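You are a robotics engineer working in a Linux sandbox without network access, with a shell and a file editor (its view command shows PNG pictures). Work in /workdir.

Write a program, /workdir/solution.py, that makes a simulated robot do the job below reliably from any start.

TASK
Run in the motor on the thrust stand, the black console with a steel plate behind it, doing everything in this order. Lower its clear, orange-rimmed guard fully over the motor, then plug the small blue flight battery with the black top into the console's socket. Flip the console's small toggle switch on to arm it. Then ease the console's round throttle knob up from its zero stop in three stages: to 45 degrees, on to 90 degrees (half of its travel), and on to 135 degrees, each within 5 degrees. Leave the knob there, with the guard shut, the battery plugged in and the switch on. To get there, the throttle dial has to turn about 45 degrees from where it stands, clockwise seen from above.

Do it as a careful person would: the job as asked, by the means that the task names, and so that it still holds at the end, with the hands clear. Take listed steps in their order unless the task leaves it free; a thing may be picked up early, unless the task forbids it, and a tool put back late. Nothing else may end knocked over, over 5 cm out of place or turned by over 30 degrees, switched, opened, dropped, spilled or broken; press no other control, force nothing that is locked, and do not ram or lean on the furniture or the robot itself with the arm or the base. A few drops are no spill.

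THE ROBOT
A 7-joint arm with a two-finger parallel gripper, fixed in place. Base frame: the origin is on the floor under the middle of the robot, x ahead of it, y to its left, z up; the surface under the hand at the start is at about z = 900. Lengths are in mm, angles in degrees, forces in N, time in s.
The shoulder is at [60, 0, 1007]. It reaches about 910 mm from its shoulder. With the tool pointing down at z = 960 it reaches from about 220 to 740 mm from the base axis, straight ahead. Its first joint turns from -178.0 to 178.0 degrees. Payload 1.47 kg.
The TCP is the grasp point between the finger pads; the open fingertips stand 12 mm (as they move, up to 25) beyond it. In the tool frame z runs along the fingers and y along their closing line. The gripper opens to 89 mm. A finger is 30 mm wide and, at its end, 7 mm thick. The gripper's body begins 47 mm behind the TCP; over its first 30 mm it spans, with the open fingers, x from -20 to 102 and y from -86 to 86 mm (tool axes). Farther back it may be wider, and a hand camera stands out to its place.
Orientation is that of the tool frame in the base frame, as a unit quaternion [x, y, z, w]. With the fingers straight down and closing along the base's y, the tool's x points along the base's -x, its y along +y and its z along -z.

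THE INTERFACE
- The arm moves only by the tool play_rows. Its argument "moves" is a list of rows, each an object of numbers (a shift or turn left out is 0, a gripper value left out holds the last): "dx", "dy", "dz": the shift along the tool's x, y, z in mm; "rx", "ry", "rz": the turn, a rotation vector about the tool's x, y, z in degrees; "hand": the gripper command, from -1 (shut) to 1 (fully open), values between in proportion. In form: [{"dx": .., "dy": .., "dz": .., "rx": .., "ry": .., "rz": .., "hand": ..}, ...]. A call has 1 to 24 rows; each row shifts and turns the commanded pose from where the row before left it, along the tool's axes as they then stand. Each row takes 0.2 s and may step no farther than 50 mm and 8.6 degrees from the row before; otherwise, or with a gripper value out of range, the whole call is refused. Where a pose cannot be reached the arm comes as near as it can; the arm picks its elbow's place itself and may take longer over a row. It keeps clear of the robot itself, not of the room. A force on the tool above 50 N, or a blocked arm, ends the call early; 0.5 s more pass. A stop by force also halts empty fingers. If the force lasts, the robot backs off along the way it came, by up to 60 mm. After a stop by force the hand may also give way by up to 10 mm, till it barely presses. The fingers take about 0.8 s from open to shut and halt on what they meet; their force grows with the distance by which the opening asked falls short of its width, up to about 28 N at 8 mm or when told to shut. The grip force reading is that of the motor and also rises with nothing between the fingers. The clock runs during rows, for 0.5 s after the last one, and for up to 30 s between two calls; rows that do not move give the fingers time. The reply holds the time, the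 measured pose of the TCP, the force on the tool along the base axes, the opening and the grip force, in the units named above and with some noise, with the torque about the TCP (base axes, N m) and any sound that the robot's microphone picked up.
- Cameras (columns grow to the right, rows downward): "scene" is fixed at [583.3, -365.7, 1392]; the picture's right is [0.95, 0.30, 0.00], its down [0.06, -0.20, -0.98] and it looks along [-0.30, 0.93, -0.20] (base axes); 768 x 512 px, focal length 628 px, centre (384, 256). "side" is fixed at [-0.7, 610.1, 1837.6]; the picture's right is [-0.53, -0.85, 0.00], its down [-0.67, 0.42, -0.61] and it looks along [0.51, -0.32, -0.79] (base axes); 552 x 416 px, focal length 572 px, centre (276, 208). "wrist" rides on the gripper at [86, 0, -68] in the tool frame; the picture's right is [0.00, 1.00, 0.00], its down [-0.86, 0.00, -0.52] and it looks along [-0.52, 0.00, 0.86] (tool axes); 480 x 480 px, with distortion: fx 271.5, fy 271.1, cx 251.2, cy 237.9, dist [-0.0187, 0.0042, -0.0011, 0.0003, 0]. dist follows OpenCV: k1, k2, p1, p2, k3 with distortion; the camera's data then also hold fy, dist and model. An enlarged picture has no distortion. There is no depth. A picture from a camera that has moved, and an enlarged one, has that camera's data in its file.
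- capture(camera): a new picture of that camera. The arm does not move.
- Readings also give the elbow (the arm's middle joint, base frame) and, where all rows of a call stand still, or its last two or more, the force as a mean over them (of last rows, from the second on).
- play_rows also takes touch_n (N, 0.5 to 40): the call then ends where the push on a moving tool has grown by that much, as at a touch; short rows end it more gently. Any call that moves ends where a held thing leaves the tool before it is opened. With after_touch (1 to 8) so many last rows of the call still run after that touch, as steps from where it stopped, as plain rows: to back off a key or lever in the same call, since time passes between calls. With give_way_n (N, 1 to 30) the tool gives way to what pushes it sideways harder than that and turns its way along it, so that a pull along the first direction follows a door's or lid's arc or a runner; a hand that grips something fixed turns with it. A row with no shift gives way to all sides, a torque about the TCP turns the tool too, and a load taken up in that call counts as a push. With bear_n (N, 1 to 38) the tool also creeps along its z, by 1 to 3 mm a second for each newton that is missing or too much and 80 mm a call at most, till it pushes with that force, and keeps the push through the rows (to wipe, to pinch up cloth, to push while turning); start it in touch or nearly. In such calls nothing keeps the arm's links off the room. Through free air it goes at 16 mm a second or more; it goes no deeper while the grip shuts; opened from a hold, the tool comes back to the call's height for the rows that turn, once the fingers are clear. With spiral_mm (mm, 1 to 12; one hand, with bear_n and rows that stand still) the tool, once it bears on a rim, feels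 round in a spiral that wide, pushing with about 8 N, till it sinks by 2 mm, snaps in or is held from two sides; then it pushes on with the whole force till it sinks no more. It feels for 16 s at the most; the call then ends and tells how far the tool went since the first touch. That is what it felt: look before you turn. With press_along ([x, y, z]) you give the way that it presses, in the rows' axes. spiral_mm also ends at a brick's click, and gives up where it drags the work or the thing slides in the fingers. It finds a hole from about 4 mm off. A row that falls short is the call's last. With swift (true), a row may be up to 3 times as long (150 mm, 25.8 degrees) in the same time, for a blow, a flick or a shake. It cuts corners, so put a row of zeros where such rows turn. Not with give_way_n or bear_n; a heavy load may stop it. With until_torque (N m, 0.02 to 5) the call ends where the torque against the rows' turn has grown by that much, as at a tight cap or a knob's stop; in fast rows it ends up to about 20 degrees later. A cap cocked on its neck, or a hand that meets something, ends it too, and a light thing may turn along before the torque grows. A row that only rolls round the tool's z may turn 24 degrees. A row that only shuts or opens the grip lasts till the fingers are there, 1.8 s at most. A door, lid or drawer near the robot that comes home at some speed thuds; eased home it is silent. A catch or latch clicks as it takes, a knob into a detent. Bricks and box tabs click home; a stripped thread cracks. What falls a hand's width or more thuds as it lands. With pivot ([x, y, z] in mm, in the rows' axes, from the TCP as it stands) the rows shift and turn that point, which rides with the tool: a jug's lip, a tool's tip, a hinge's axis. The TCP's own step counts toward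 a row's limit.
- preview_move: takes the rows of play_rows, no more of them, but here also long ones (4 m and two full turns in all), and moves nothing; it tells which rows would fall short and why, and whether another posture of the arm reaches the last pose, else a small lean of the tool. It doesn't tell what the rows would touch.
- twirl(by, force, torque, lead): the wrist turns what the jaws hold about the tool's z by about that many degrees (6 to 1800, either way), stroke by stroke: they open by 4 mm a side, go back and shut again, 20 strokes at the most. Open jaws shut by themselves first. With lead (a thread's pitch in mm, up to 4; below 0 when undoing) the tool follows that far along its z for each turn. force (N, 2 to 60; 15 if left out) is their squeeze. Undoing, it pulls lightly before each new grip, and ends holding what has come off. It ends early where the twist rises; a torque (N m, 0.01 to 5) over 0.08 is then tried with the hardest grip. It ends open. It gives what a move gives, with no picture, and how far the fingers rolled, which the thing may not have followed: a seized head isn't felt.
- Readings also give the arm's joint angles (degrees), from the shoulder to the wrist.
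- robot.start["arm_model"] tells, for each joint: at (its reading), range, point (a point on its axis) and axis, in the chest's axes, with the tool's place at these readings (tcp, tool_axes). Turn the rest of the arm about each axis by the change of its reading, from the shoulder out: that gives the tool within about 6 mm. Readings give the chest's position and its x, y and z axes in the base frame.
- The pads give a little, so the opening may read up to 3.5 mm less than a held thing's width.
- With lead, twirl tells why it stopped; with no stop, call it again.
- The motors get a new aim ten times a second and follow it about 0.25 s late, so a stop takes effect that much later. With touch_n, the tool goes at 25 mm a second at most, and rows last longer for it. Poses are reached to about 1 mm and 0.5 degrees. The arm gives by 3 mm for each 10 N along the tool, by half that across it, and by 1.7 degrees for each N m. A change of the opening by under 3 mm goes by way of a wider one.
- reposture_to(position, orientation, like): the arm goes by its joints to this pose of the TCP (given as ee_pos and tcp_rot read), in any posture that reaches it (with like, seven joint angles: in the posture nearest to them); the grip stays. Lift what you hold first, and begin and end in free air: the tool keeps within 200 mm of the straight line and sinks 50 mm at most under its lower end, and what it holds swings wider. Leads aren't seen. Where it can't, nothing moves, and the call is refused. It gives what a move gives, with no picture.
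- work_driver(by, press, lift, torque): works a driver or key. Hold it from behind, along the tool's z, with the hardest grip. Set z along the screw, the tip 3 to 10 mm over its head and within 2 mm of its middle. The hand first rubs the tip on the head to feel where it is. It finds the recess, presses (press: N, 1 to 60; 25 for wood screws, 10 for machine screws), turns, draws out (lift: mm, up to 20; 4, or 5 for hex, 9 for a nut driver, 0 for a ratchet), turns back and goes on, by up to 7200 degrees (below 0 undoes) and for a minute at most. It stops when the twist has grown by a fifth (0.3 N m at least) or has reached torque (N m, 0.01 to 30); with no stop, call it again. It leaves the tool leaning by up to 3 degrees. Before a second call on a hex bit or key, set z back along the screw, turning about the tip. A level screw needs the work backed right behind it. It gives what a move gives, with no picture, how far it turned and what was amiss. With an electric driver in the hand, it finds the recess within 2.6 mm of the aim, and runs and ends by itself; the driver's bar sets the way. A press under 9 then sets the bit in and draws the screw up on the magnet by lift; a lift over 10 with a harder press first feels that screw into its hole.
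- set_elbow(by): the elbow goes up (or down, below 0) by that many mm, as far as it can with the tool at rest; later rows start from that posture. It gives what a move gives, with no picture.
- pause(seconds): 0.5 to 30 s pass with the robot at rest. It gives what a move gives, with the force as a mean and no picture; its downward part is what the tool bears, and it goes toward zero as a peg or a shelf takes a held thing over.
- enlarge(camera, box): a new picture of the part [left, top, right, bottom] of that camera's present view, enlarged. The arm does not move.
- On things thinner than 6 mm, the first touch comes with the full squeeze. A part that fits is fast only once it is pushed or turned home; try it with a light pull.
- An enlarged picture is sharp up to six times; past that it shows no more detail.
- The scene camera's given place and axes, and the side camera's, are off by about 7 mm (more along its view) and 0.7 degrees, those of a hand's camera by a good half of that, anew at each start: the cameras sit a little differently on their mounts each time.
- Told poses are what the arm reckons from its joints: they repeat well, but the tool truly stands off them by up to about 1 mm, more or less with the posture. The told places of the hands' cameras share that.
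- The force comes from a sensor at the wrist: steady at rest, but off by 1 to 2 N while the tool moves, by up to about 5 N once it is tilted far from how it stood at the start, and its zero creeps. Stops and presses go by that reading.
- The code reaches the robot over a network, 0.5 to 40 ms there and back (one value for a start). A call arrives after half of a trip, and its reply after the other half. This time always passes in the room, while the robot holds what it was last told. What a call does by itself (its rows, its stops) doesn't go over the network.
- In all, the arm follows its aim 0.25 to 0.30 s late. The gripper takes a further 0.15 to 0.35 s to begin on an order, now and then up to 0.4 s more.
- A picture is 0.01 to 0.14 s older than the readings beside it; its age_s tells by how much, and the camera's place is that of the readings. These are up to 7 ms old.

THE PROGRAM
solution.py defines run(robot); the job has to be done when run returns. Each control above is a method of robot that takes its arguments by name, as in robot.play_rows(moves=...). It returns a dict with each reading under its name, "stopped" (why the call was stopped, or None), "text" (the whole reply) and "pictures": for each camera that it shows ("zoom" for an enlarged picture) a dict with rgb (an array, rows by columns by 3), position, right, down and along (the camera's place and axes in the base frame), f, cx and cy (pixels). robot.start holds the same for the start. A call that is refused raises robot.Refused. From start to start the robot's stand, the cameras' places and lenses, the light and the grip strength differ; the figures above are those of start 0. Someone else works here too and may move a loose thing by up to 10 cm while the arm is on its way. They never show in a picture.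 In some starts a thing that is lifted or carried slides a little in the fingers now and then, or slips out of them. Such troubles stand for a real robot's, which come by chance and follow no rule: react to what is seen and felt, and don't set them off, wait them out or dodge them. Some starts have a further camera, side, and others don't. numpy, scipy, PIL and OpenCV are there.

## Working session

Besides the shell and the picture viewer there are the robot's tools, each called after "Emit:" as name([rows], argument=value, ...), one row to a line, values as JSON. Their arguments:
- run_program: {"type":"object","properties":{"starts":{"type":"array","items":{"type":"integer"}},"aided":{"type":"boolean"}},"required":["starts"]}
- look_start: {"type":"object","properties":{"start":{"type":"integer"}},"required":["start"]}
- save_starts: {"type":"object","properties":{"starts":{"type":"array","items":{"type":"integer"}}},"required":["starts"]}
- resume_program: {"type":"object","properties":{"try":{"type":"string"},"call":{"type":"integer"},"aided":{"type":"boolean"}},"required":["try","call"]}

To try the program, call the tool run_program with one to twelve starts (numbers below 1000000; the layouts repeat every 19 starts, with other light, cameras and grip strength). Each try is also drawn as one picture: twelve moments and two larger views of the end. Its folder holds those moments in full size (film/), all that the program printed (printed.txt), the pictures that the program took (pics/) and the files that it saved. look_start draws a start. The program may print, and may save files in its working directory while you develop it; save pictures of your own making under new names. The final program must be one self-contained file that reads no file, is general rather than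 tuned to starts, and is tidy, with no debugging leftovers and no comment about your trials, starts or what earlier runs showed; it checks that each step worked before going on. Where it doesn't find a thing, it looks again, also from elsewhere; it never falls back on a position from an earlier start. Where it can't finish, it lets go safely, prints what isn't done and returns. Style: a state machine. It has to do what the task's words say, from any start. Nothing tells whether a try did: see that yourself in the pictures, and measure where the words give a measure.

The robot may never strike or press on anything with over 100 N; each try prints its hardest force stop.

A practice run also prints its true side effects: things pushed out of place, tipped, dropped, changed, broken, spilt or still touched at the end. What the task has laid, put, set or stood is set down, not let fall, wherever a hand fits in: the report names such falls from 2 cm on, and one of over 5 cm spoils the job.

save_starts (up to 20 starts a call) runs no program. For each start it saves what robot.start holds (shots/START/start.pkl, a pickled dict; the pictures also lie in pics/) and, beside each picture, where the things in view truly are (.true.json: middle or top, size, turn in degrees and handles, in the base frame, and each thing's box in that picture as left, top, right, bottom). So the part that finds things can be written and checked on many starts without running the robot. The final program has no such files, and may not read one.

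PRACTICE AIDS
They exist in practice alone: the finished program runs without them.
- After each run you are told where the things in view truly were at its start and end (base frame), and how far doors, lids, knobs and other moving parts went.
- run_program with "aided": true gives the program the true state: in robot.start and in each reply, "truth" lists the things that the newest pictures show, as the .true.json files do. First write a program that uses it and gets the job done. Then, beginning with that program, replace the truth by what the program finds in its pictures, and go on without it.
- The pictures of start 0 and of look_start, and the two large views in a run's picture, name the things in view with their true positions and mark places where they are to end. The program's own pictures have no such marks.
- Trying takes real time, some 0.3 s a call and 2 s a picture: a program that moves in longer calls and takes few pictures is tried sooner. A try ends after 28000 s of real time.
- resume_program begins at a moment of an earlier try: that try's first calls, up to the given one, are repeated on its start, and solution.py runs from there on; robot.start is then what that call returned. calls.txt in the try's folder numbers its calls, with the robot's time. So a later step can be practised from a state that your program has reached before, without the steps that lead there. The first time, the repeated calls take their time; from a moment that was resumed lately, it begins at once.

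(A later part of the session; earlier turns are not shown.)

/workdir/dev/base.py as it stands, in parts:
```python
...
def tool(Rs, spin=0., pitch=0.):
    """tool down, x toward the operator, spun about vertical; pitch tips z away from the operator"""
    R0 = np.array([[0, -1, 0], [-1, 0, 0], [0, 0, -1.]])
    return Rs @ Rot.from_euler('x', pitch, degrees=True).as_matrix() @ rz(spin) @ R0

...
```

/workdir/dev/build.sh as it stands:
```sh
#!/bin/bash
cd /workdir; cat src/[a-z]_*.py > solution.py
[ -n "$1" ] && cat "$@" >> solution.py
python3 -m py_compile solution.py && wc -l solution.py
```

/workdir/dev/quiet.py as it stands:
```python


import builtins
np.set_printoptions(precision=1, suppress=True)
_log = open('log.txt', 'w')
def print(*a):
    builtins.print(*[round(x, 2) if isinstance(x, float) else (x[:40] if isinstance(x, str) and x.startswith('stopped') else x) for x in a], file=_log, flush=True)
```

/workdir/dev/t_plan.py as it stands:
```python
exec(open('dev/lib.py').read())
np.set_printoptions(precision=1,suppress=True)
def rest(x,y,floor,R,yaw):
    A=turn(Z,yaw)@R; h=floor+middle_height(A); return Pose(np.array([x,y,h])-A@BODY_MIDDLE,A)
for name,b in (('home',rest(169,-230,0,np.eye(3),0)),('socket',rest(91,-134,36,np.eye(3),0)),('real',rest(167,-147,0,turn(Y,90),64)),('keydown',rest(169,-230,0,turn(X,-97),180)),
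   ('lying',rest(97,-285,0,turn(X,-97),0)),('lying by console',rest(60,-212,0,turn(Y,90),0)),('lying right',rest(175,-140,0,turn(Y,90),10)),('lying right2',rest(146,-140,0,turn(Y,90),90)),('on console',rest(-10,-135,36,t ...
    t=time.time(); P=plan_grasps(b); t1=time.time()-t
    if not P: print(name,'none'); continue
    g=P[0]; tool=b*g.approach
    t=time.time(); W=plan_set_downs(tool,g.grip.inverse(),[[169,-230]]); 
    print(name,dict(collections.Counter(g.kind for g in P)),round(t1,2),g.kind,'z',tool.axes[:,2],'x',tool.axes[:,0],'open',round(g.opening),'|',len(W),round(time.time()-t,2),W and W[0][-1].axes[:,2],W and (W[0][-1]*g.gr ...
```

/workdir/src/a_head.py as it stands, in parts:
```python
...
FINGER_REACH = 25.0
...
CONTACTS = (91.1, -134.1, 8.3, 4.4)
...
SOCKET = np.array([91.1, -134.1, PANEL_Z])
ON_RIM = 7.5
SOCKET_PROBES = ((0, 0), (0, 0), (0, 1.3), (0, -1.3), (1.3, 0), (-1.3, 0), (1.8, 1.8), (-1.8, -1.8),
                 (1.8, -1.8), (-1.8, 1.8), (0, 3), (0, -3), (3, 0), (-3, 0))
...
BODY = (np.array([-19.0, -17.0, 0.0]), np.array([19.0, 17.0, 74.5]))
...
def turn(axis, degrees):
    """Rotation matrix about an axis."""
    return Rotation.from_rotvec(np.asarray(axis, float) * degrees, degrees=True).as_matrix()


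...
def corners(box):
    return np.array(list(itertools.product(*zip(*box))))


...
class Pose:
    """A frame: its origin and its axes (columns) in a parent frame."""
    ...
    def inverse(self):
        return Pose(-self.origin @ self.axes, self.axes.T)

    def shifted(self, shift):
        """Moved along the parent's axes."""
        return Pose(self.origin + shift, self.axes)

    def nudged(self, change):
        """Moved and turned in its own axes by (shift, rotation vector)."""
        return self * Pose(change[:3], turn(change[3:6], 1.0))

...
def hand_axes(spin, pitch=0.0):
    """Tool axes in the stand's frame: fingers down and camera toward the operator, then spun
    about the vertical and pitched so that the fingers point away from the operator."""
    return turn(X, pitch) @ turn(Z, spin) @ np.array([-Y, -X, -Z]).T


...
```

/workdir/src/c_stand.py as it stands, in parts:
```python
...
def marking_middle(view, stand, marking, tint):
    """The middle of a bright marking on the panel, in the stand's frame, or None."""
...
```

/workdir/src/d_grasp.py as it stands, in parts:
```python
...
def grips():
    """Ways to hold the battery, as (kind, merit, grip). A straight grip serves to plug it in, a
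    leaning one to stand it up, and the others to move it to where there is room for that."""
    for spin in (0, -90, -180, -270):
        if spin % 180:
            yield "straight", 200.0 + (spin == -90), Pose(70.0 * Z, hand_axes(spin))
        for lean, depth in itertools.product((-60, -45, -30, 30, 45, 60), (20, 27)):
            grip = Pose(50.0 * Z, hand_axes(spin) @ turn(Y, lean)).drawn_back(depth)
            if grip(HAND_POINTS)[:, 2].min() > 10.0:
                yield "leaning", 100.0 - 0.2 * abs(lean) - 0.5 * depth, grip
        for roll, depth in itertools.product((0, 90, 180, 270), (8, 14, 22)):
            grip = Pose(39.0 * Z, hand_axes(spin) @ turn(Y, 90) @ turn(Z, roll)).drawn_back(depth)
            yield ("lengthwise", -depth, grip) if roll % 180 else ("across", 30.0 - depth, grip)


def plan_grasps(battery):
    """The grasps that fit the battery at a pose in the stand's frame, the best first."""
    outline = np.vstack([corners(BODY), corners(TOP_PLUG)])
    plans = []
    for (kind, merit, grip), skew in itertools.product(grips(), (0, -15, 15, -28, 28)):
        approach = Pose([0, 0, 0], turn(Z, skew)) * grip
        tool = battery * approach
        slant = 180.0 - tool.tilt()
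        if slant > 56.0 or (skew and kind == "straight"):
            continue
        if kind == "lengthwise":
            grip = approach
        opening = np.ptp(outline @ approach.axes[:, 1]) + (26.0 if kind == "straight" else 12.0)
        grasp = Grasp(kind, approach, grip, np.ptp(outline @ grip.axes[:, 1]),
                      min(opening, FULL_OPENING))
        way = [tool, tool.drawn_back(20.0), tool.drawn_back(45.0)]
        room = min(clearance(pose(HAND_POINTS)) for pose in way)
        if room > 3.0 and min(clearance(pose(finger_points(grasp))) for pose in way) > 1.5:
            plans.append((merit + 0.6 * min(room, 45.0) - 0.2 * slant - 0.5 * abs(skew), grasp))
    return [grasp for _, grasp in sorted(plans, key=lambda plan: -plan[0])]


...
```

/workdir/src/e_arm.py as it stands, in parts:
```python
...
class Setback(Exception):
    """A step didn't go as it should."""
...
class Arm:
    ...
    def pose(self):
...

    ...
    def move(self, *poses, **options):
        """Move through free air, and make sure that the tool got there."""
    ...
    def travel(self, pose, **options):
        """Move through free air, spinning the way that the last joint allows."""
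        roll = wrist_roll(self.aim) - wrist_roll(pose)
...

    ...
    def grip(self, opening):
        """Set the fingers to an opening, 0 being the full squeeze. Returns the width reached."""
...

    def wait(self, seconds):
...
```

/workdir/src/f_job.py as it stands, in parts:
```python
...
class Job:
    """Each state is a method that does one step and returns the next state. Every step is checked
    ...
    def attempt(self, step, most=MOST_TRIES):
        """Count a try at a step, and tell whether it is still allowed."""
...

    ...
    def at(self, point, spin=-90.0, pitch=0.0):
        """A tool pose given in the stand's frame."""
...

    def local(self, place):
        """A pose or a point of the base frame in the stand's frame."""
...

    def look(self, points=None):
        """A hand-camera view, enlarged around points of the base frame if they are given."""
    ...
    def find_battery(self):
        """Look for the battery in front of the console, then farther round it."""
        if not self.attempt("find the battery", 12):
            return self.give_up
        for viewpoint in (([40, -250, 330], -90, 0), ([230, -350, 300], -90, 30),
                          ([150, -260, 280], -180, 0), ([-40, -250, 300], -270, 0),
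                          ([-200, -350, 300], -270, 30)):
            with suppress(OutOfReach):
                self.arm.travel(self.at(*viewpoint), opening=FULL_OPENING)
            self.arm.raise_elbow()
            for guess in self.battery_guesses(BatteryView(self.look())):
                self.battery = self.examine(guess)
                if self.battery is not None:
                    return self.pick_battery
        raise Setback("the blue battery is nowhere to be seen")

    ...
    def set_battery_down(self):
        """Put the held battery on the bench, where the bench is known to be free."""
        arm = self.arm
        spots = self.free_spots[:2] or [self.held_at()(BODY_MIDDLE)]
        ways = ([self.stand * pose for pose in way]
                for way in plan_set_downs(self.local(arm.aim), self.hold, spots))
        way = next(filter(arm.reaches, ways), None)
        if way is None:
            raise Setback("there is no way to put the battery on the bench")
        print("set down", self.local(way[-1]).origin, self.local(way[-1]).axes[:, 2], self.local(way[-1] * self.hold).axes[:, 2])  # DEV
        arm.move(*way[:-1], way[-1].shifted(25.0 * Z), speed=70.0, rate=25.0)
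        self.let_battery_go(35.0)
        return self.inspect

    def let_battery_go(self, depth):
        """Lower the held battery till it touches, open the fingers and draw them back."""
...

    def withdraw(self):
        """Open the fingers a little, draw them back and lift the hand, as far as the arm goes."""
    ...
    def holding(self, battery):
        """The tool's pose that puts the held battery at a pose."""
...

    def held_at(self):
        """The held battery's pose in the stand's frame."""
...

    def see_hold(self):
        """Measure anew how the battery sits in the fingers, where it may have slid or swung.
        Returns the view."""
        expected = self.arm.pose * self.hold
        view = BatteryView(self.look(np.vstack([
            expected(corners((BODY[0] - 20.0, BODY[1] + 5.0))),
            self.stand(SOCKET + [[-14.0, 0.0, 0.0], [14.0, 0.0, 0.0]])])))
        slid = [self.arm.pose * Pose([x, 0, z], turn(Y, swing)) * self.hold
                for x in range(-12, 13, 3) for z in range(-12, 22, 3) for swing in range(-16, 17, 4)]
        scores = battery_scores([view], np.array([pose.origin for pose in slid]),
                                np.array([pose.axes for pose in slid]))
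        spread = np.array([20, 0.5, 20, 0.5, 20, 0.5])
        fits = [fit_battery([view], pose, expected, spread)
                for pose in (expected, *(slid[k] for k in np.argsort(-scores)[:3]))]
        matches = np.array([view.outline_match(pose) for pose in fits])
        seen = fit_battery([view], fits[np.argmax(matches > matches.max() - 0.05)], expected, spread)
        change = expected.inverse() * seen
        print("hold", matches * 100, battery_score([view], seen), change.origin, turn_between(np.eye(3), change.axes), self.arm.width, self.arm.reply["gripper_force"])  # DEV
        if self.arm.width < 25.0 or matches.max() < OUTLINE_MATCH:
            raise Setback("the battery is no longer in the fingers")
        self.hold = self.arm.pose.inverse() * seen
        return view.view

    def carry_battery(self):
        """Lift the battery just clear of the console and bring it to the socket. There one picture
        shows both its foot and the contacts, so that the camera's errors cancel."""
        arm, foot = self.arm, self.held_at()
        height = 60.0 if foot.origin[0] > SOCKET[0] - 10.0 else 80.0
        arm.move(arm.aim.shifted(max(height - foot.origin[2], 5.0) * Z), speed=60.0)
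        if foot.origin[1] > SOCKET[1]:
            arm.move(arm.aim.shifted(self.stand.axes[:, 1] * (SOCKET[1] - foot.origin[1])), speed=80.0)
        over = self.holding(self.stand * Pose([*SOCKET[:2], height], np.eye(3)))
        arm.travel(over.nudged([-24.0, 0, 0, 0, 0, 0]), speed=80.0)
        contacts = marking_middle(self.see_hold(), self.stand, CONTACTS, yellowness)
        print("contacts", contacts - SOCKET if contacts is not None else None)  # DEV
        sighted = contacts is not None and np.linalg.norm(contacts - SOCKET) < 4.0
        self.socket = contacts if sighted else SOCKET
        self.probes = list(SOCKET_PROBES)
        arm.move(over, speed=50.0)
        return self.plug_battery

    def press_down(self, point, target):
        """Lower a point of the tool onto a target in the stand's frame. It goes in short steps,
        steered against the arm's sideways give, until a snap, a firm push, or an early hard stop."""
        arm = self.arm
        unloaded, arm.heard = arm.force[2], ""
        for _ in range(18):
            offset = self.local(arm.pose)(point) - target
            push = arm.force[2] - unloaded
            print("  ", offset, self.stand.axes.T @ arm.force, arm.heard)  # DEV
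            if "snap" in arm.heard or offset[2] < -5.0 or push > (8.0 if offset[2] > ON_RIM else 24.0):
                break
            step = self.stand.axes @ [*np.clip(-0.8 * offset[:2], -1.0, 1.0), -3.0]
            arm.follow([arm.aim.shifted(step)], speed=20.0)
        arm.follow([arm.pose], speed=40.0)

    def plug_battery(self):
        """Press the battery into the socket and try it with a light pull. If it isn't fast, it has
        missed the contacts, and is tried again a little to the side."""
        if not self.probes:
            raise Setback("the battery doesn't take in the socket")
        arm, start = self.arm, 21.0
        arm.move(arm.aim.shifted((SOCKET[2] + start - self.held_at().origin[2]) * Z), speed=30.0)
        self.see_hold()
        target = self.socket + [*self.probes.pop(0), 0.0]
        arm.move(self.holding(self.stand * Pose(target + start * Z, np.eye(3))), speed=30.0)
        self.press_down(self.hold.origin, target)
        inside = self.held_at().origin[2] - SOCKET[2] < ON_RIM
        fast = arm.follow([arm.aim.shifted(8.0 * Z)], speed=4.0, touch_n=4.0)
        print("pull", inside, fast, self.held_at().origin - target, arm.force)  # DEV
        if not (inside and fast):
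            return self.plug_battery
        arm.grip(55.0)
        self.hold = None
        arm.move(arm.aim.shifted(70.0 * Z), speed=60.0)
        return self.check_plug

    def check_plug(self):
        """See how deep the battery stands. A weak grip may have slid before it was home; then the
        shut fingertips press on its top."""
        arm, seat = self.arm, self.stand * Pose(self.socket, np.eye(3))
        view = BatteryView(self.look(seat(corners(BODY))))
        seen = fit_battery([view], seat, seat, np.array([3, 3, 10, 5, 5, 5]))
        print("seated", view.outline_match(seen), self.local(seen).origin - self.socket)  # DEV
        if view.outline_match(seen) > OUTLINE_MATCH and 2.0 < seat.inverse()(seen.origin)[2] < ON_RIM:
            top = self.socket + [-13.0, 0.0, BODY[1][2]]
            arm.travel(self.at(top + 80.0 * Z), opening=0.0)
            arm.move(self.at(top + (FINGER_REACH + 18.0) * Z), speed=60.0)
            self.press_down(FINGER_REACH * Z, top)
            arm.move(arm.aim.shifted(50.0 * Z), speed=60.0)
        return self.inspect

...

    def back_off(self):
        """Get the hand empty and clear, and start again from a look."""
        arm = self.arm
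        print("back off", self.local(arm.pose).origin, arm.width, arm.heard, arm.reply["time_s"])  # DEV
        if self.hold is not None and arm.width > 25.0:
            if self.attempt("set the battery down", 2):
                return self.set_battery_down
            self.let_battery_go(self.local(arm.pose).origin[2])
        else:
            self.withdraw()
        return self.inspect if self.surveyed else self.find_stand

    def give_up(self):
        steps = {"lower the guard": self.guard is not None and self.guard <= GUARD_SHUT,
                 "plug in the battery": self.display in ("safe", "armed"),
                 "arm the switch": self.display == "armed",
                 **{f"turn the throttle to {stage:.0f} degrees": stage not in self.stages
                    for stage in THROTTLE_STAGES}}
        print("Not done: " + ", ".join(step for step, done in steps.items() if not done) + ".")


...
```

```bash
cd /workdir && python3 - <<'E'
p='/workdir/src/d_grasp.py'; s=open(p).read()
s=s.replace('''            plans.append((merit + 0.6 * min(room, 45.0) - 0.2 * slant - 0.5 * abs(skew), grasp))
''','''            low_over_clutter = slant > 30.0 and tool.axes[1, 2] < 0.4
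            plans.append((merit + 0.6 * min(room, 45.0) - 0.2 * slant - 0.5 * abs(skew)
                          - 85.0 * low_over_clutter, grasp))
''')
open(p,'w').write(s)
E
python3 dev/t_plan.py | cut -c1-130
cat > dev/x_weak.py <<'E'


_carry = Job.carry_battery
def _weak(self):
    self.arm.grip(50.0)
    self.arm.grip(WEAK)
    self.arm.wait(1.0)
    print('WEAK', self.arm.reply['gripper_force'])
    return _carry(self)
Job.carry_battery = _weak
WEAK = 30.5
E
dev/build.sh dev/quiet.py dev/x_weak.py
```

```text
home {'straight': 2, 'leaning': 152} 0.37 straight z [ 0.  0. -1.] x [-1. -0.  0.] open 60 | 12 0.06 [ 0.  0. -1.] [0. 0. 1.]
socket {'straight': 2, 'leaning': 87} 0.34 straight z [ 0.  0. -1.] x [-1. -0.  0.] open 60 | 12 0.09 [ 0.  0. -1.] [0. 0. 1.]
real {'across': 4, 'lengthwise': 18, 'leaning': 2} 0.19 across z [-0.  0. -1.] x [0.4 0.9 0. ] open 46 | 12 0.08 [ 0.  0. -1.] [ 0
keydown {'leaning': 6, 'across': 10, 'lengthwise': 22} 0.19 leaning z [ 0.   0.8 -0.6] x [0.  0.6 0.8] open 50 | 18 0.15 [ 0.   0.
lying {'across': 10, 'lengthwise': 22} 0.18 across z [-0.  -0.1 -1. ] x [ 0.  -1.   0.1] open 50 | 12 0.08 [ 0.   0.1 -1. ] [-0.  
lying by console {'lengthwise': 20} 0.19 lengthwise z [ 0.  0. -1.] x [ 0. -1. -0.] open 89 | 12 0.07 [ 0. -0. -1.] [-0. -1.  0.]
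lying right {'leaning': 8, 'across': 8} 0.19 leaning z [-0.5 -0.1 -0.9] x [ 0.9  0.2 -0.5] open 46 | 18 0.17 [ 0.   0.9 -0.5] [ 0.
lying right2 {'lengthwise': 12} 0.18 lengthwise z [-0.5  0.  -0.9] x [-0.9 -0.   0.5] open 89 | 12 0.16 [ 0.4  0.2 -0.9] [ 0.5 -0.
on console {'across': 2} 0.17 across z [-0.   0.3 -1. ] x [1. 0. 0.] open 55 | 12 0.1 [ 0. -0. -1.] [-0. -1.  0.]
leaning {'leaning': 13, 'across': 18, 'lengthwise': 10} 0.33 leaning z [-0.2  0.2 -0.9] x [-1.   0.1  0.3] open 55 | 18 0.16 [ 0. 
1394 solution.py
```

Emit:
run_program(starts=[3], aided=true)

```text
start 3: the program ran to its end; ended at 172 s after 132 calls; force stops 0; side effects: none; picture: runs/022_start3/film.png
truly, at the start (base frame, mm): propeller guard middle [553.0, 582.0, 1110.0], turned to 60.0 degrees (shut 0.0, open 100.0); thrust stand middle [494.0, 523.0, 923.0], turned -45.0 degrees; arming switch middle [413.0, 382.0, 951.0], turned to -0.0 degrees (shut 0.0, open 40.0); throttle dial middle [324.0, 472.0, 944.0], turned to 0.0 degrees (shut 0.0, open 180.0); flight battery middle [455.0, 243.0, 939.0], turned -45.0 degrees
truly, at the end (base frame, mm): propeller guard middle [529.0, 557.0, 985.0], turned to -0.0 degrees (shut 0.0, open 100.0); thrust stand middle [494.0, 523.0, 923.0], turned -45.0 degrees; arming switch middle [419.0, 389.0, 951.0], turned to 40.0 degrees (shut 0.0, open 40.0); throttle dial middle [324.0, 473.0, 944.0], turned to 134.7 degrees (shut 0.0, open 180.0); flight battery middle [466.0, 365.0, 976.0], turned -45.0 degrees; propeller nut middle [530.0, 559.0, 971.0], turned 142.0 degrees; small anticlockwise propeller middle [253.0, 580.0, 904.0], turned 45.0 degrees; thrust stand motor middle [530.0, 559.0, 954.0], turned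 to 25747.5 degrees (shut 0.0, open 360.0); cell tester button middle [556.0, 203.0, 923.0], slid to -0.0 (shut 0.0, open 2.0); ultrasonic bath start button middle [244.0, 654.0, 941.0], slid to -0.0 (shut 0.0, open 2.0)
truly, parts that move: propeller guard turns from 0 (shut) to 100 (open) degrees: 60 at the start, -0 to 60 on the way, -0 at the end; arming switch turns from 0 (shut) to 40 (open) degrees: -0 at the start, -0 to 40 on the way, 40 at the end; throttle dial turns from 0 (shut) to 180 (open) degrees: 0 at the start, 0 to 134.8 on the way, 134.7 at the end; thrust stand motor turns from 0 (shut) to 360 (open) degrees: -0 at the start, -0 to 25747.5 on the way, 25747.5 at the end; ultrasonic bath start button slides from 0 (shut) to 2 (open) mm: -0 at the start, -0 to -0 on the way, -0 at the end; cell tester button slides from 0 (shut) to 2 (open) mm: -0 at the start, -0 to -0 on the way, -0 at the end; ultrasonic bath lid turns from 0 (shut) to 100 (open) degrees: -0 at the start, -0 to -0 on the way, -0 at the end; charger mode dial turns from 0 (shut) to 120 (open) degrees: 0 at the start, 0 to 0 on the way, 0 at the end
```

```bash
cd /workdir && sed -n '8,200p' runs/022_start3/log.txt | grep -v '^knob\|^inspect' | cut -c1-110 | awk '/^   /{n++; if(n%2) next} {print}' | head -70
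```

```text
foot 0.91 0.99 [ 169.5 -231.    -0.9]
WEAK 8.9
hold [ 75. 100. 100. 100.] 0.91 [ 0.1 -0.7 -5.6] [-0.1  0.6  0.5] 34.8 8.9
contacts [ 0.9 -1.5  0. ]
hold [98.6 98.6 98.6 98.6] 0.91 [-0.1  0.2 -0.4] [-0.   0.1  0.1] 34.8 9.3
   [-0.3 -0.9 17.7] [-0.2 -0.4 -1.3] 
   [ 0.9 -0.2 12.2] [-0.1  0.  -1.8] 
   [-0.3  0.1  7. ] [-1.9 -1.6  0.8] 
   [0.4 0.1 5. ] [-2.5 -0.9  5.9] 
   [1.1 0.9 0. ] [ 0.3 -0.8  8. ] 
   [ 0.6  0.3 -5. ] [ 1.4 -0.9  8.9] 
pull True stopped in row 5: the force on the tool  [ 0.1  0.  -7.4] [-0.4  0.5 -3.5]
seated 0.97 [-0.3  0.4  3.8]
   [-0.1 -0.1 18.2] [-0.4 -0.2  0.5] 
   [-0.2  0.  12.7] [ 0.5 -0.1  0.6] 
   [0.  0.3 6.8] [ 0.1 -0.1  1.2] 
   [0.  0.2 6.7] [-0.3 -0.8  8.5] 
   [-0.9  1.1  6.3] [-2.1 -0.6 15.8] 
display safe
switch stopped in row 15: the force on the tool [  41.  -161.2   76.1] snapclick
display armed
display armed
Done: guard shut, battery plugged in, switch on, throttle run up.
```

```bash
cd /workdir && python3 - <<'E'
p='/workdir/src/f_job.py'; s=open(p).read()
s=s.replace('''        height = 60.0 if foot.origin[0] > SOCKET[0] - 10.0 else 80.0
''','''        past_switch = foot.origin[0] < SOCKET[0] - 10.0 or self.hold.axes[0, 0] > 0.0
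        height = 80.0 if past_switch else 60.0
''')
s=s.replace('''            arm.move(self.at(top + (FINGER_REACH + 18.0) * Z), speed=60.0)
            self.press_down(FINGER_REACH * Z, top)
''','''            arm.move(self.at(top + (FINGER_REACH + 21.0) * Z), speed=60.0)
            self.press_down((FINGER_REACH + 3.0) * Z, top)
''')
a=s.index('    def back_off'); b=s.index('        steps = {"lower the guard"')
s=s[:a]+'''    def has_battery(self):
        return self.hold is not None and self.arm.width > 25.0

    def let_go(self):
        """Get the hand empty and clear. A held battery is first lowered till it touches."""
        if self.has_battery():
            self.let_battery_go(self.local(self.arm.pose).origin[2])
        else:
            self.withdraw()

    def back_off(self):
        """Put down or let go of what the hand holds, and start again from a look."""
        print("back off", self.stand and self.local(self.arm.pose).origin, self.arm.width, self.arm.heard, self.arm.reply["time_s"])  # DEV
        if self.has_battery() and self.attempt("set the battery down", 3):
            return self.set_battery_down
        self.let_go()
        return self.inspect if self.surveyed else self.find_stand

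    def give_up(self):
        with suppress(Setback, self.robot.Refused):
            self.let_go()
'''+s[b:]
open(p,'w').write(s)
E
cat > dev/x_blind.py <<'E'


_search = search_console
_calls = [0]
def search_console(view):
    if view.size[0] != 480 or _calls[0] == 0:
        _calls[0] += view.size[0] == 480
        return 0.0, None
    s, p = _search(view)
    print('sweep', s, p.origin)
    return s, p
Job.plug_battery = lambda self: (_ for _ in ()).throw(Setback('harness'))
E
dev/build.sh dev/quiet.py dev/x_blind.py
```

```text
1404 solution.py
```

Emit:
run_program(starts=[0,1], aided=true)

```text
start 0: the program ran to its end; ended at 538 s after 388 calls; force stops 0; side effects: pack tipped; picture: runs/023_start0/film.png
truly, at the start (base frame, mm): propeller guard middle [553.0, 581.0, 1110.0], turned to 60.0 degrees (shut 0.0, open 100.0); thrust stand middle [494.0, 523.0, 923.0], turned -45.0 degrees; arming switch middle [413.0, 382.0, 951.0], turned to -0.0 degrees (shut 0.0, open 40.0); throttle dial middle [324.0, 472.0, 944.0], turned to 0.0 degrees (shut 0.0, open 180.0)
truly, at the end (base frame, mm): propeller guard middle [529.0, 557.0, 985.0], turned to -0.0 degrees (shut 0.0, open 100.0); thrust stand middle [494.0, 523.0, 923.0], turned -45.0 degrees; arming switch middle [413.0, 382.0, 951.0], turned to -0.0 degrees (shut 0.0, open 40.0); throttle dial middle [324.0, 472.0, 944.0], turned to 0.0 degrees (shut 0.0, open 180.0); flight battery middle [450.0, 241.0, 919.0], turned 132.0 degrees
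truly, parts that move: propeller guard turns from 0 (shut) to 100 (open) degrees: 60 at the start, -0 to 60 on the way, -0 at the end; arming switch turns from 0 (shut) to 40 (open) degrees: -0 at the start, -0 to -0 on the way, -0 at the end; throttle dial turns from 0 (shut) to 180 (open) degrees: 0 at the start, 0 to 0 on the way, 0 at the end; thrust stand motor turns from 0 (shut) to 360 (open) degrees: -0 at the start, -0 to -0 on the way, -0 at the end; ultrasonic bath start button slides from 0 (shut) to 2 (open) mm: -0 at the start, -0 to -0 on the way, -0 at the end; cell tester button slides from 0 (shut) to 2 (open) mm: -0 at the start, -0 to -0 on the way, -0 at the end; ultrasonic bath lid turns from 0 (shut) to 100 (open) degrees: -0 at the start, -0 to -0 on the way, -0 at the end; charger mode dial turns from 0 (shut) to 120 (open) degrees: 0 at the start, 0 to 0 on the way, 0 at the end

start 1: the program ran to its end; ended at 601 s after 390 calls; force stops 0; side effects: pack tipped; picture: runs/023_start1/film.png
truly, at the start (base frame, mm): propeller guard middle [687.0, -518.0, 1110.0], turned to 60.0 degrees (shut 0.0, open 100.0); thrust stand middle [629.0, -459.0, 923.0], turned -135.0 degrees; throttle dial middle [578.0, -288.0, 944.0], turned to 0.0 degrees (shut 0.0, open 180.0)
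truly, at the end (base frame, mm): propeller guard middle [663.0, -494.0, 985.0], turned to -0.0 degrees (shut 0.0, open 100.0); thrust stand middle [629.0, -459.0, 923.0], turned -135.0 degrees; arming switch middle [488.0, -378.0, 951.0], turned to -0.0 degrees (shut 0.0, open 40.0); throttle dial middle [578.0, -288.0, 944.0], turned to 0.0 degrees (shut 0.0, open 180.0); flight battery middle [333.0, -420.0, 918.0], turned 46.0 degrees
truly, parts that move: propeller guard turns from 0 (shut) to 100 (open) degrees: 60 at the start, -0 to 60 on the way, -0 at the end; throttle dial turns from 0 (shut) to 180 (open) degrees: 0 at the start, 0 to 0 on the way, 0 at the end; arming switch turns from 0 (shut) to 40 (open) degrees: -0 at the start, -0 to -0 on the way, -0 at the end; thrust stand motor turns from 0 (shut) to 360 (open) degrees: -0 at the start, -0 to -0 on the way, -0 at the end; ultrasonic bath start button slides from 0 (shut) to 2 (open) mm: -0 at the start, -0 to -0 on the way, -0 at the end; cell tester button slides from 0 (shut) to 2 (open) mm: -0 at the start, -0 to -0 on the way, -0 at the end; ultrasonic bath lid turns from 0 (shut) to 100 (open) degrees: -0 at the start, -0 to -0 on the way, -0 at the end; charger mode dial turns from 0 (shut) to 120 (open) degrees: 0 at the start, 0 to 0 on the way, 0 at the end
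```

```bash
cd /workdir && for s in 0 1; do grep '^sweep\|^Not\|^set down\|^lowered\|: \|^battery' runs/023_start$s/log.txt | cut -c1-120 | (head -24; echo ...; tail -3); done
```

```text
sweep 0.39 [ 861.2 -367.7  900. ]
sweep 0.44 [ 815.2 -443.8  900. ]
sweep 0.41 [-400.2 -773.3  900. ]
sweep 0.83 [494.2 517.6 900. ]
battery 0.91 [ 169.3 -231.1   -1.3] [ 0. -0.  1.] [0. 1. 0.]
<lambda>: harness
set down [ 168.9 -230.6   69.9] [-0. -0. -1.] [-0.  0.  1.]
lowered stopped in row 14: the force on the tool [ 169.9 -231.    -0.8] [26.7, -1.2, 4.7, 118.3, 0.0, 63.3, -103.6]
battery 0.91 [ 169.8 -230.6   -0.5] [ 0. -0.  1.] [0. 1. 0.]
<lambda>: harness
set down [ 169.1 -230.5   70.1] [ 0. -0. -1.] [ 0. -0.  1.]
lowered stopped in row 14: the force on the tool [ 169.5 -230.2   -0.8] [52.5, -1.5, -20.8, 118.5, -0.7, 62.8, -102.8]
battery 0.91 [ 169.7 -229.6    0.1] [-0.  0.  1.] [ 0.  1. -0.]
<lambda>: harness
set down [ 167.9 -230.4   71.2] [ 0. -0. -1.] [0. 0. 1.]
lowered stopped in row 12: the force on the tool [ 168.4 -231.7    4.6] [53.1, -2.0, -21.1, 117.9, -1.0, 64.1, -102.4]
battery 0.9 [ 168.1 -231.3    0.1] [0. 0. 1.] [ 0.  1. -0.]
<lambda>: harness
lowered stopped in row 9: the force on the tool  [  91.7 -134.3   39.3] [58.7, 14.0, -19.4, 93.5, 4.8, 73.3, -96.4]
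battery 0.94 [  91.3 -134.4   40.6] [-0.  0.  1.] [-0.  1. -0.]
<lambda>: harness
lowered stopped in row 8: the force on the tool  [  92.9 -133.9   45.4] [61.9, 14.2, -23.0, 92.6, 5.6, 74.3, -97.1]
battery 0.94 [  90.7 -134.8   39.2] [0.  0.1 1. ] [ 0.   1.  -0.1]
battery 0.91 [  90.7 -134.6   38.7] [0.1 0.1 1. ] [ 0.   1.  -0.1]
...
sweep 0.76 [ 621.5 -451.   900. ]
battery 0.89 [ 169.  -230.1   -0.3] [0. 0. 1.] [ 0.  1. -0.]
carry_battery: the arm fell short of a pose
set down [ 168.7 -230.    70. ] [ 0.  0. -1.] [0. 0. 1.]
set_battery_down: the arm fell short of a pose
set down [ 168.7 -230.    70. ] [ 0.  0. -1.] [0. 0. 1.]
lowered stopped in row 3: the force on the tool  [ 168.9 -230.4   25.3] [-57.2, 5.4, 1.9, 105.7, -0.3, 68.7, -100.4]
battery 0.89 [ 180.6 -233.7   -1.8] [ 0. -0.  1.] [0. 1. 0.]
<lambda>: harness
set down [ 168.8 -228.4   69.8] [-0. -0. -1.] [ 0. -0.  1.]
lowered stopped in row 14: the force on the tool [ 168.  -229.5   -0.8] [-33.9, 7.6, -22.5, 107.9, 3.2, 65.2, -102.3]
battery 0.89 [ 168.4 -229.3   -0.4] [ 0. -0.  1.] [0. 1. 0.]
<lambda>: harness
lowered stopped in row 10: the force on the tool [  91.  -134.5   41.7] [-32.1, 24.3, -18.9, 78.9, 8.1, 77.8, -96.5]
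battery 0.93 [  90.  -295.2   30.1] [ 0.   1.  -0.2] [-0.  -0.2 -1. ]
battery 0.92 [  91.9 -296.    26. ] [-0.   1.  -0.1] [ 0.  -0.1 -1. ]
set down [ 180.4 -236.4   29.1] [ 0.   0.1 -1. ] [-0.  -1.  -0.1]
lowered stopped in row 12: the force on the tool [ 178.9 -195.5   28.8] [-21.3, 4.1, -36.5, 120.9, 5.5, 48.9, -16.1]
battery 0.93 [ 177.  -196.3   29.5] [ 0.  -1.  -0.2] [-0.   0.2 -1. ]
battery 0.87 [ 178.3 -195.9   25.8] [ 0.  -1.  -0.1] [-0.   0.1 -1. ]
set down [ 168.7 -244.1   64.1] [ 0.   0.7 -0.7] [0. 0. 1.]
lowered stopped in row 14: the force on the tool [ 169.1 -229.2    0. ] [-121.4, -29.6, 64.5, 143.3, 91.0, 29.0, 98.3]
battery 0.89 [ 168.5 -229.3   -0.9] [ 0. -0.  1.] [-0.  1.  0.]
<lambda>: harness
...
```

```bash
cd /workdir && sed -n '5,24p' runs/023_start1/log.txt | cut -c1-160; echo; grep -n -B6 '4.6\] \[53' runs/023_start0/log.txt | cut -c1-160; tail -4 runs/023_start0/log.txt | cut -c1-200; sed -n '44,64p' runs/023_start1/calls.txt | tr '\n' ';'
```

```text
display dark
guesses [(0.52, array([ 171.4, -229.9,   35.5]))]
battery 0.89 [ 169.  -230.1   -0.3] [0. 0. 1.] [ 0.  1. -0.]
grasp straight [ 0.  0. 70.] [-0. -0. -1.] 60.0 [-55.8, 5.3, 0.4, 92.8, -0.1, 82.0, -100.3]
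foot 0.91 0.95 [ 168.7 -230.    -0.5]
carry_battery: the arm fell short of a pose
back off [ 122.5 -135.1  132. ] 34.7  71.5
set down [ 168.7 -230.    70. ] [ 0.  0. -1.] [0. 0. 1.]
set_battery_down: the arm fell short of a pose
back off [ 162.  -227.7   95.6] 34.7  75.5
set down [ 168.7 -230.    70. ] [ 0.  0. -1.] [0. 0. 1.]
lowered stopped in row 3: the force on the tool  [ 168.9 -230.4   25.3] [-57.2, 5.4, 1.9, 105.7, -0.3, 68.7, -100.4]
inspect 0.83 [ 1.  -0.5  0. ] 0.57
display dark
guesses [(0.52, array([ 183.4, -232.7,   35.1]))]
battery 0.89 [ 180.6 -233.7   -1.8] [ 0. -0.  1.] [0. 1. 0.]
grasp straight [ 0.  0. 70.] [-0.  0. -1.] 60.0 [-34.2, 4.9, -24.1, 94.0, 2.4, 81.2, -102.0]
foot 0.91 0.99 [ 180.4 -233.7   -1.1]
hold [100. 100. 100. 100.] 0.91 [-0.1 -1.1  0.2] [ 0.3 -0.   0.3] 34.7 27.6
contacts [-0.1 -1.   0. ]

36-foot 0.91 0.97 [ 169.5 -229.9   -0.3]
37-hold [98.6 98.6 98.6 98.6] 0.87 [ 1.1 -0.6 -1.2] [0.  0.3 0.2] 34.9 28.1
38-contacts [ 0.5 -1.9  0. ]
39-<lambda>: harness
40-back off [  90.7 -134.2  131.1] 34.9  157.7
41-set down [ 167.9 -230.4   71.2] [ 0. -0. -1.] [0. 0. 1.]
42:lowered stopped in row 12: the force on the tool [ 168.4 -231.7    4.6] [53.1, -2.0, -21.1, 117.9, -1.0, 64.1, -102.4]
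lowered stopped in row 10: the force on the tool [ 169.3 -193.6   27.3] [-62.1, -21.6, 87.2, 121.9, 24.7, 61.4, 57.5]
inspect 0.82 [1. 1. 0.] 0.89
display dark
Not done: plug in the battery, arm the switch, turn the throttle to 45 degrees, turn the throttle to 90 degrees, turn the throttle to 135 degrees.
44 61.9 s play_rows;45 63.1 s play_rows;46 63.1 s enlarge;47 65.8 s play_rows;48 67.8 s play_rows;49 69.6 s play_rows;50 71.5 s play_rows;51 71.6 s preview_move;52 75.5 s play_rows;53 75.6 s preview_move;54 77.8 s play_rows;55 78.9 s play_rows;56 80.2 s play_rows;57 82.0 s play_rows;58 83.1 s play_rows;59 85.2 s reposture_to;60 86.5 s play_rows;61 87.9 s set_elbow;62 87.9 s capture;63 88.1 s enlarge;64 90.0 s play_rows;
```

```bash
cd /workdir && cat > dev/x_probe.py <<'E'


def run(robot):
    st = Pose([629, -459, 900], turn(Z, -135)).inverse()
    r = robot.start
    print(r['text'][:600])
    for k in range(6):
        print(r['time_s'], st(r['ee_pos']), r['ft_force'], r['joint angles'], r['width'])
        r = robot.pause(seconds=0.5)
E
dev/build.sh dev/quiet.py dev/x_probe.py
```

```text
1401 solution.py
```

Emit:
resume_program(try="023_start1", call=50)

```text
start 1: the program ran to its end; ended at 78 s after 6 calls; force stops 0; side effects: pack is still touched; picture: runs/024_start1/film.png
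truly, at the start (base frame, mm): propeller guard middle [687.0, -518.0, 1110.0], turned to 60.0 degrees (shut 0.0, open 100.0); thrust stand middle [629.0, -459.0, 923.0], turned -135.0 degrees; throttle dial middle [578.0, -288.0, 944.0], turned to 0.0 degrees (shut 0.0, open 180.0)
truly, at the end (base frame, mm): propeller guard middle [663.0, -494.0, 985.0], turned to -0.0 degrees (shut 0.0, open 100.0); thrust stand middle [629.0, -459.0, 923.0], turned -135.0 degrees; arming switch middle [488.0, -378.0, 951.0], turned to -0.0 degrees (shut 0.0, open 40.0); throttle dial middle [578.0, -288.0, 944.0], turned to 0.0 degrees (shut 0.0, open 180.0); flight battery middle [442.0, -458.0, 979.0], turned -135.0 degrees; small anticlockwise propeller middle [489.0, -580.0, 904.0], turned -135.0 degrees; cell tester button middle [309.0, -521.0, 923.0], slid to -0.0 (shut 0.0, open 2.0); cell tester middle [340.0, -551.0, 916.0], turned -135.0 degrees; propeller nut middle [665.0, -495.0, 971.0], turned -135.0 degrees; thrust stand motor middle [665.0, -495.0, 954.0], turned to -0.0 degrees (shut 0.0, open 360.0); flight battery middle [236.0, -624.0, 939.0], turned -126.0 degrees; charger mode dial middle [313.0, -701.0, 962.0], turned to 0.0 degrees (shut 0.0, open 120.0); battery tin lid middle [551.0, -741.0, 1005.0], turned to -0.0 degrees (shut 0.0, open 105.0); battery tin middle [552.0, -742.0, 950.0], turned -135.0 degrees; charger start button middle [269.0, -742.0, 955.0], slid to -0.0 (shut 0.0, open 2.0); small anticlockwise propeller middle [686.0, -218.0, 904.0], turned -45.0 degrees
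truly, parts that move: propeller guard turns from 0 (shut) to 100 (open) degrees: 60 at the start, -0 to 60 on the way, -0 at the end; throttle dial turns from 0 (shut) to 180 (open) degrees: 0 at the start, 0 to 0 on the way, 0 at the end; thrust stand motor turns from 0 (shut) to 360 (open) degrees: -0 at the start, -0 to -0 on the way, -0 at the end; ultrasonic bath start button slides from 0 (shut) to 2 (open) mm: -0 at the start, -0 to -0 on the way, -0 at the end; cell tester button slides from 0 (shut) to 2 (open) mm: -0 at the start, -0 to -0 on the way, -0 at the end; ultrasonic bath lid turns from 0 (shut) to 100 (open) degrees: -0 at the start, -0 to -0 on the way, -0 at the end; charger mode dial turns from 0 (shut) to 120 (open) degrees: 0 at the start, 0 to 0 on the way, 0 at the end; battery tin lid turns from 0 (shut) to 105 (open) degrees: -0 at the start, -0 to -0 on the way, -0 at the end
```

```bash
cd /workdir && cat runs/024_start1/log.txt
```

```text
time_s: 71.5
ee_pos: [446.4, -449.8, 1032.3]
tcp_rot: [0.925, 0.381, -0.009, 0.003]
ft_force: [-6.9, -3.6, 1.2]
torque: [-0.28, 0.53, -0.01]
width: 34.7
gripper_force: 28.0
joint angles: [-53.2, 24.1, 6.0, 74.6, -3.6, 81.6, -92.1]
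elbow: [164.1, -131.0, 1253.0]
joints allow a turn about the tool's z of: [280.0, -90.0]
chest position: [-0.2, -0.0, 1006.9]
chest axes: [[1.0, 0.0, 0.0002], [0.0, 1.0, 0.0001], [-0.0002, -0.0001, 1.0]]
71.5 [ 122.6 -135.6  132.3] [-6.9, -3.6, 1.2] [-53.2, 24.1, 6.0, 74.6, -3.6, 81.6, -92.1] 34.7
72.5 [ 122.5 -135.6  132.3] [-6.5, -3.7, 1.2] [-53.2, 24.0, 6.0, 74.6, -3.6, 81.5, -92.1] 34.7
73.5 [ 122.5 -135.5  132.3] [-6.5, -3.7, 1.1] [-53.2, 24.0, 6.0, 74.7, -3.6, 81.5, -92.1] 34.7
74.6 [ 122.5 -135.5  132.3] [-6.4, -3.9, 1.1] [-53.2, 24.0, 6.0, 74.7, -3.6, 81.4, -92.1] 34.7
75.6 [ 122.5 -135.5  132.3] [-6.4, -3.9, 1.0] [-53.2, 24.0, 6.0, 74.7, -3.6, 81.4, -92.1] 35.3
76.6 [ 122.5 -135.5  132.3] [-6.4, -4.0, 1.0] [-53.2, 24.0, 6.0, 74.7, -3.6, 81.4, -92.1] 35.3
```

```bash
cd /workdir && python3 - <<'E'
p='/workdir/src/f_job.py'; s=open(p).read()
a=s.index('    def carry_battery'); b=s.index('    def press_down')
s=s[:a]+'''    def carry_battery(self):
        """Lift the battery clear of the console and bring it beside the socket. There one picture
        shows both its foot and the contacts, so that the camera's errors cancel."""
        if not self.attempt("carry the battery", 16):
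            raise Setback("the battery doesn't get to the socket")
        arm, foot = self.arm, self.held_at()
        over = self.stand * Pose([*SOCKET[:2], CARRY_HEIGHT], np.eye(3))
        beside = self.holding(over).nudged([-24.0, 0, 0, 0, 0, 0])
        with suppress(OutOfReach):
            arm.move(arm.aim.shifted(max(CARRY_HEIGHT - foot.origin[2], 0.0) * Z), speed=80.0)
            if foot.origin[1] > SOCKET[1] + 5.0:
                arm.move(arm.aim.shifted(self.stand.axes[:, 1] * (SOCKET - foot.origin)[1]))
            arm.travel(beside, speed=100.0)
        view = self.see_hold()
        if (np.linalg.norm(arm.pose.origin - beside.origin) > 3.0
                or self.held_at().origin[2] < CARRY_HEIGHT - 12.0):
            return self.carry_battery
        contacts = marking_middle(view, self.stand, CONTACTS, yellowness)
        print("contacts", contacts - SOCKET if contacts is not None else None)  # DEV
        sighted = contacts is not None and np.linalg.norm(contacts - SOCKET) < 4.0
        self.socket = contacts if sighted else SOCKET
        self.probes = list(SOCKET_PROBES)
        arm.move(self.holding(over), speed=60.0)
        return self.plug_battery

'''+s[b:]
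s=s.replace("expected(corners((BODY[0] - 20.0, BODY[1] + 5.0))),","expected(corners((BODY[0] - [15.0, 15.0, 38.0], BODY[1] + 5.0))),")
s=s.replace("for x in range(-12, 13, 3) for z in range(-12, 22, 3) for swing in range(-16, 17, 4)]","for x in range(-12, 13, 3) for z in range(-15, 37, 3) for swing in range(-20, 21, 4)]")
s=s.replace('''way[-1].shifted(25.0 * Z), speed=70.0, rate=25.0)
        self.let_battery_go(35.0)
''','''way[-1].shifted(35.0 * Z), speed=70.0, rate=25.0)
        self.let_battery_go(45.0)
        self.tries["set the battery down"] = 0
''')
s=s.replace('''arm.move(arm.aim.shifted((SOCKET[2] + start - self.held_at().origin[2]) * Z), speed=30.0)
''','''with suppress(OutOfReach):
            arm.move(arm.aim.shifted((SOCKET[2] + start - self.held_at().origin[2]) * Z), speed=40.0)
''')
open(p,'w').write(s)
p='/workdir/src/d_grasp.py'; s=open(p).read()
s=s.replace("Pose(70.0 * Z, hand_axes(spin))","Pose(60.0 * Z, hand_axes(spin))")
open(p,'w').write(s)
p='/workdir/src/a_head.py'; s=open(p).read()
s=s.replace("ON_RIM = 7.5\n","CARRY_HEIGHT = 76.0\nON_RIM = 7.5\n")
open(p,'w').write(s)
E
python3 dev/t_plan.py | head -2 | cut -c1-130; dev/build.sh dev/quiet.py
```

```text
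home {'straight': 2, 'leaning': 152} 0.33 straight z [ 0.  0. -1.] x [-1. -0.  0.] open 60 | 12 0.06 [ 0.  0. -1.] [0. 0. 1.]
socket {'straight': 2, 'leaning': 87} 0.3 straight z [ 0.  0. -1.] x [-1. -0.  0.] open 60 | 12 0.07 [ 0.  0. -1.] [0. 0. 1.]
1401 solution.py
```

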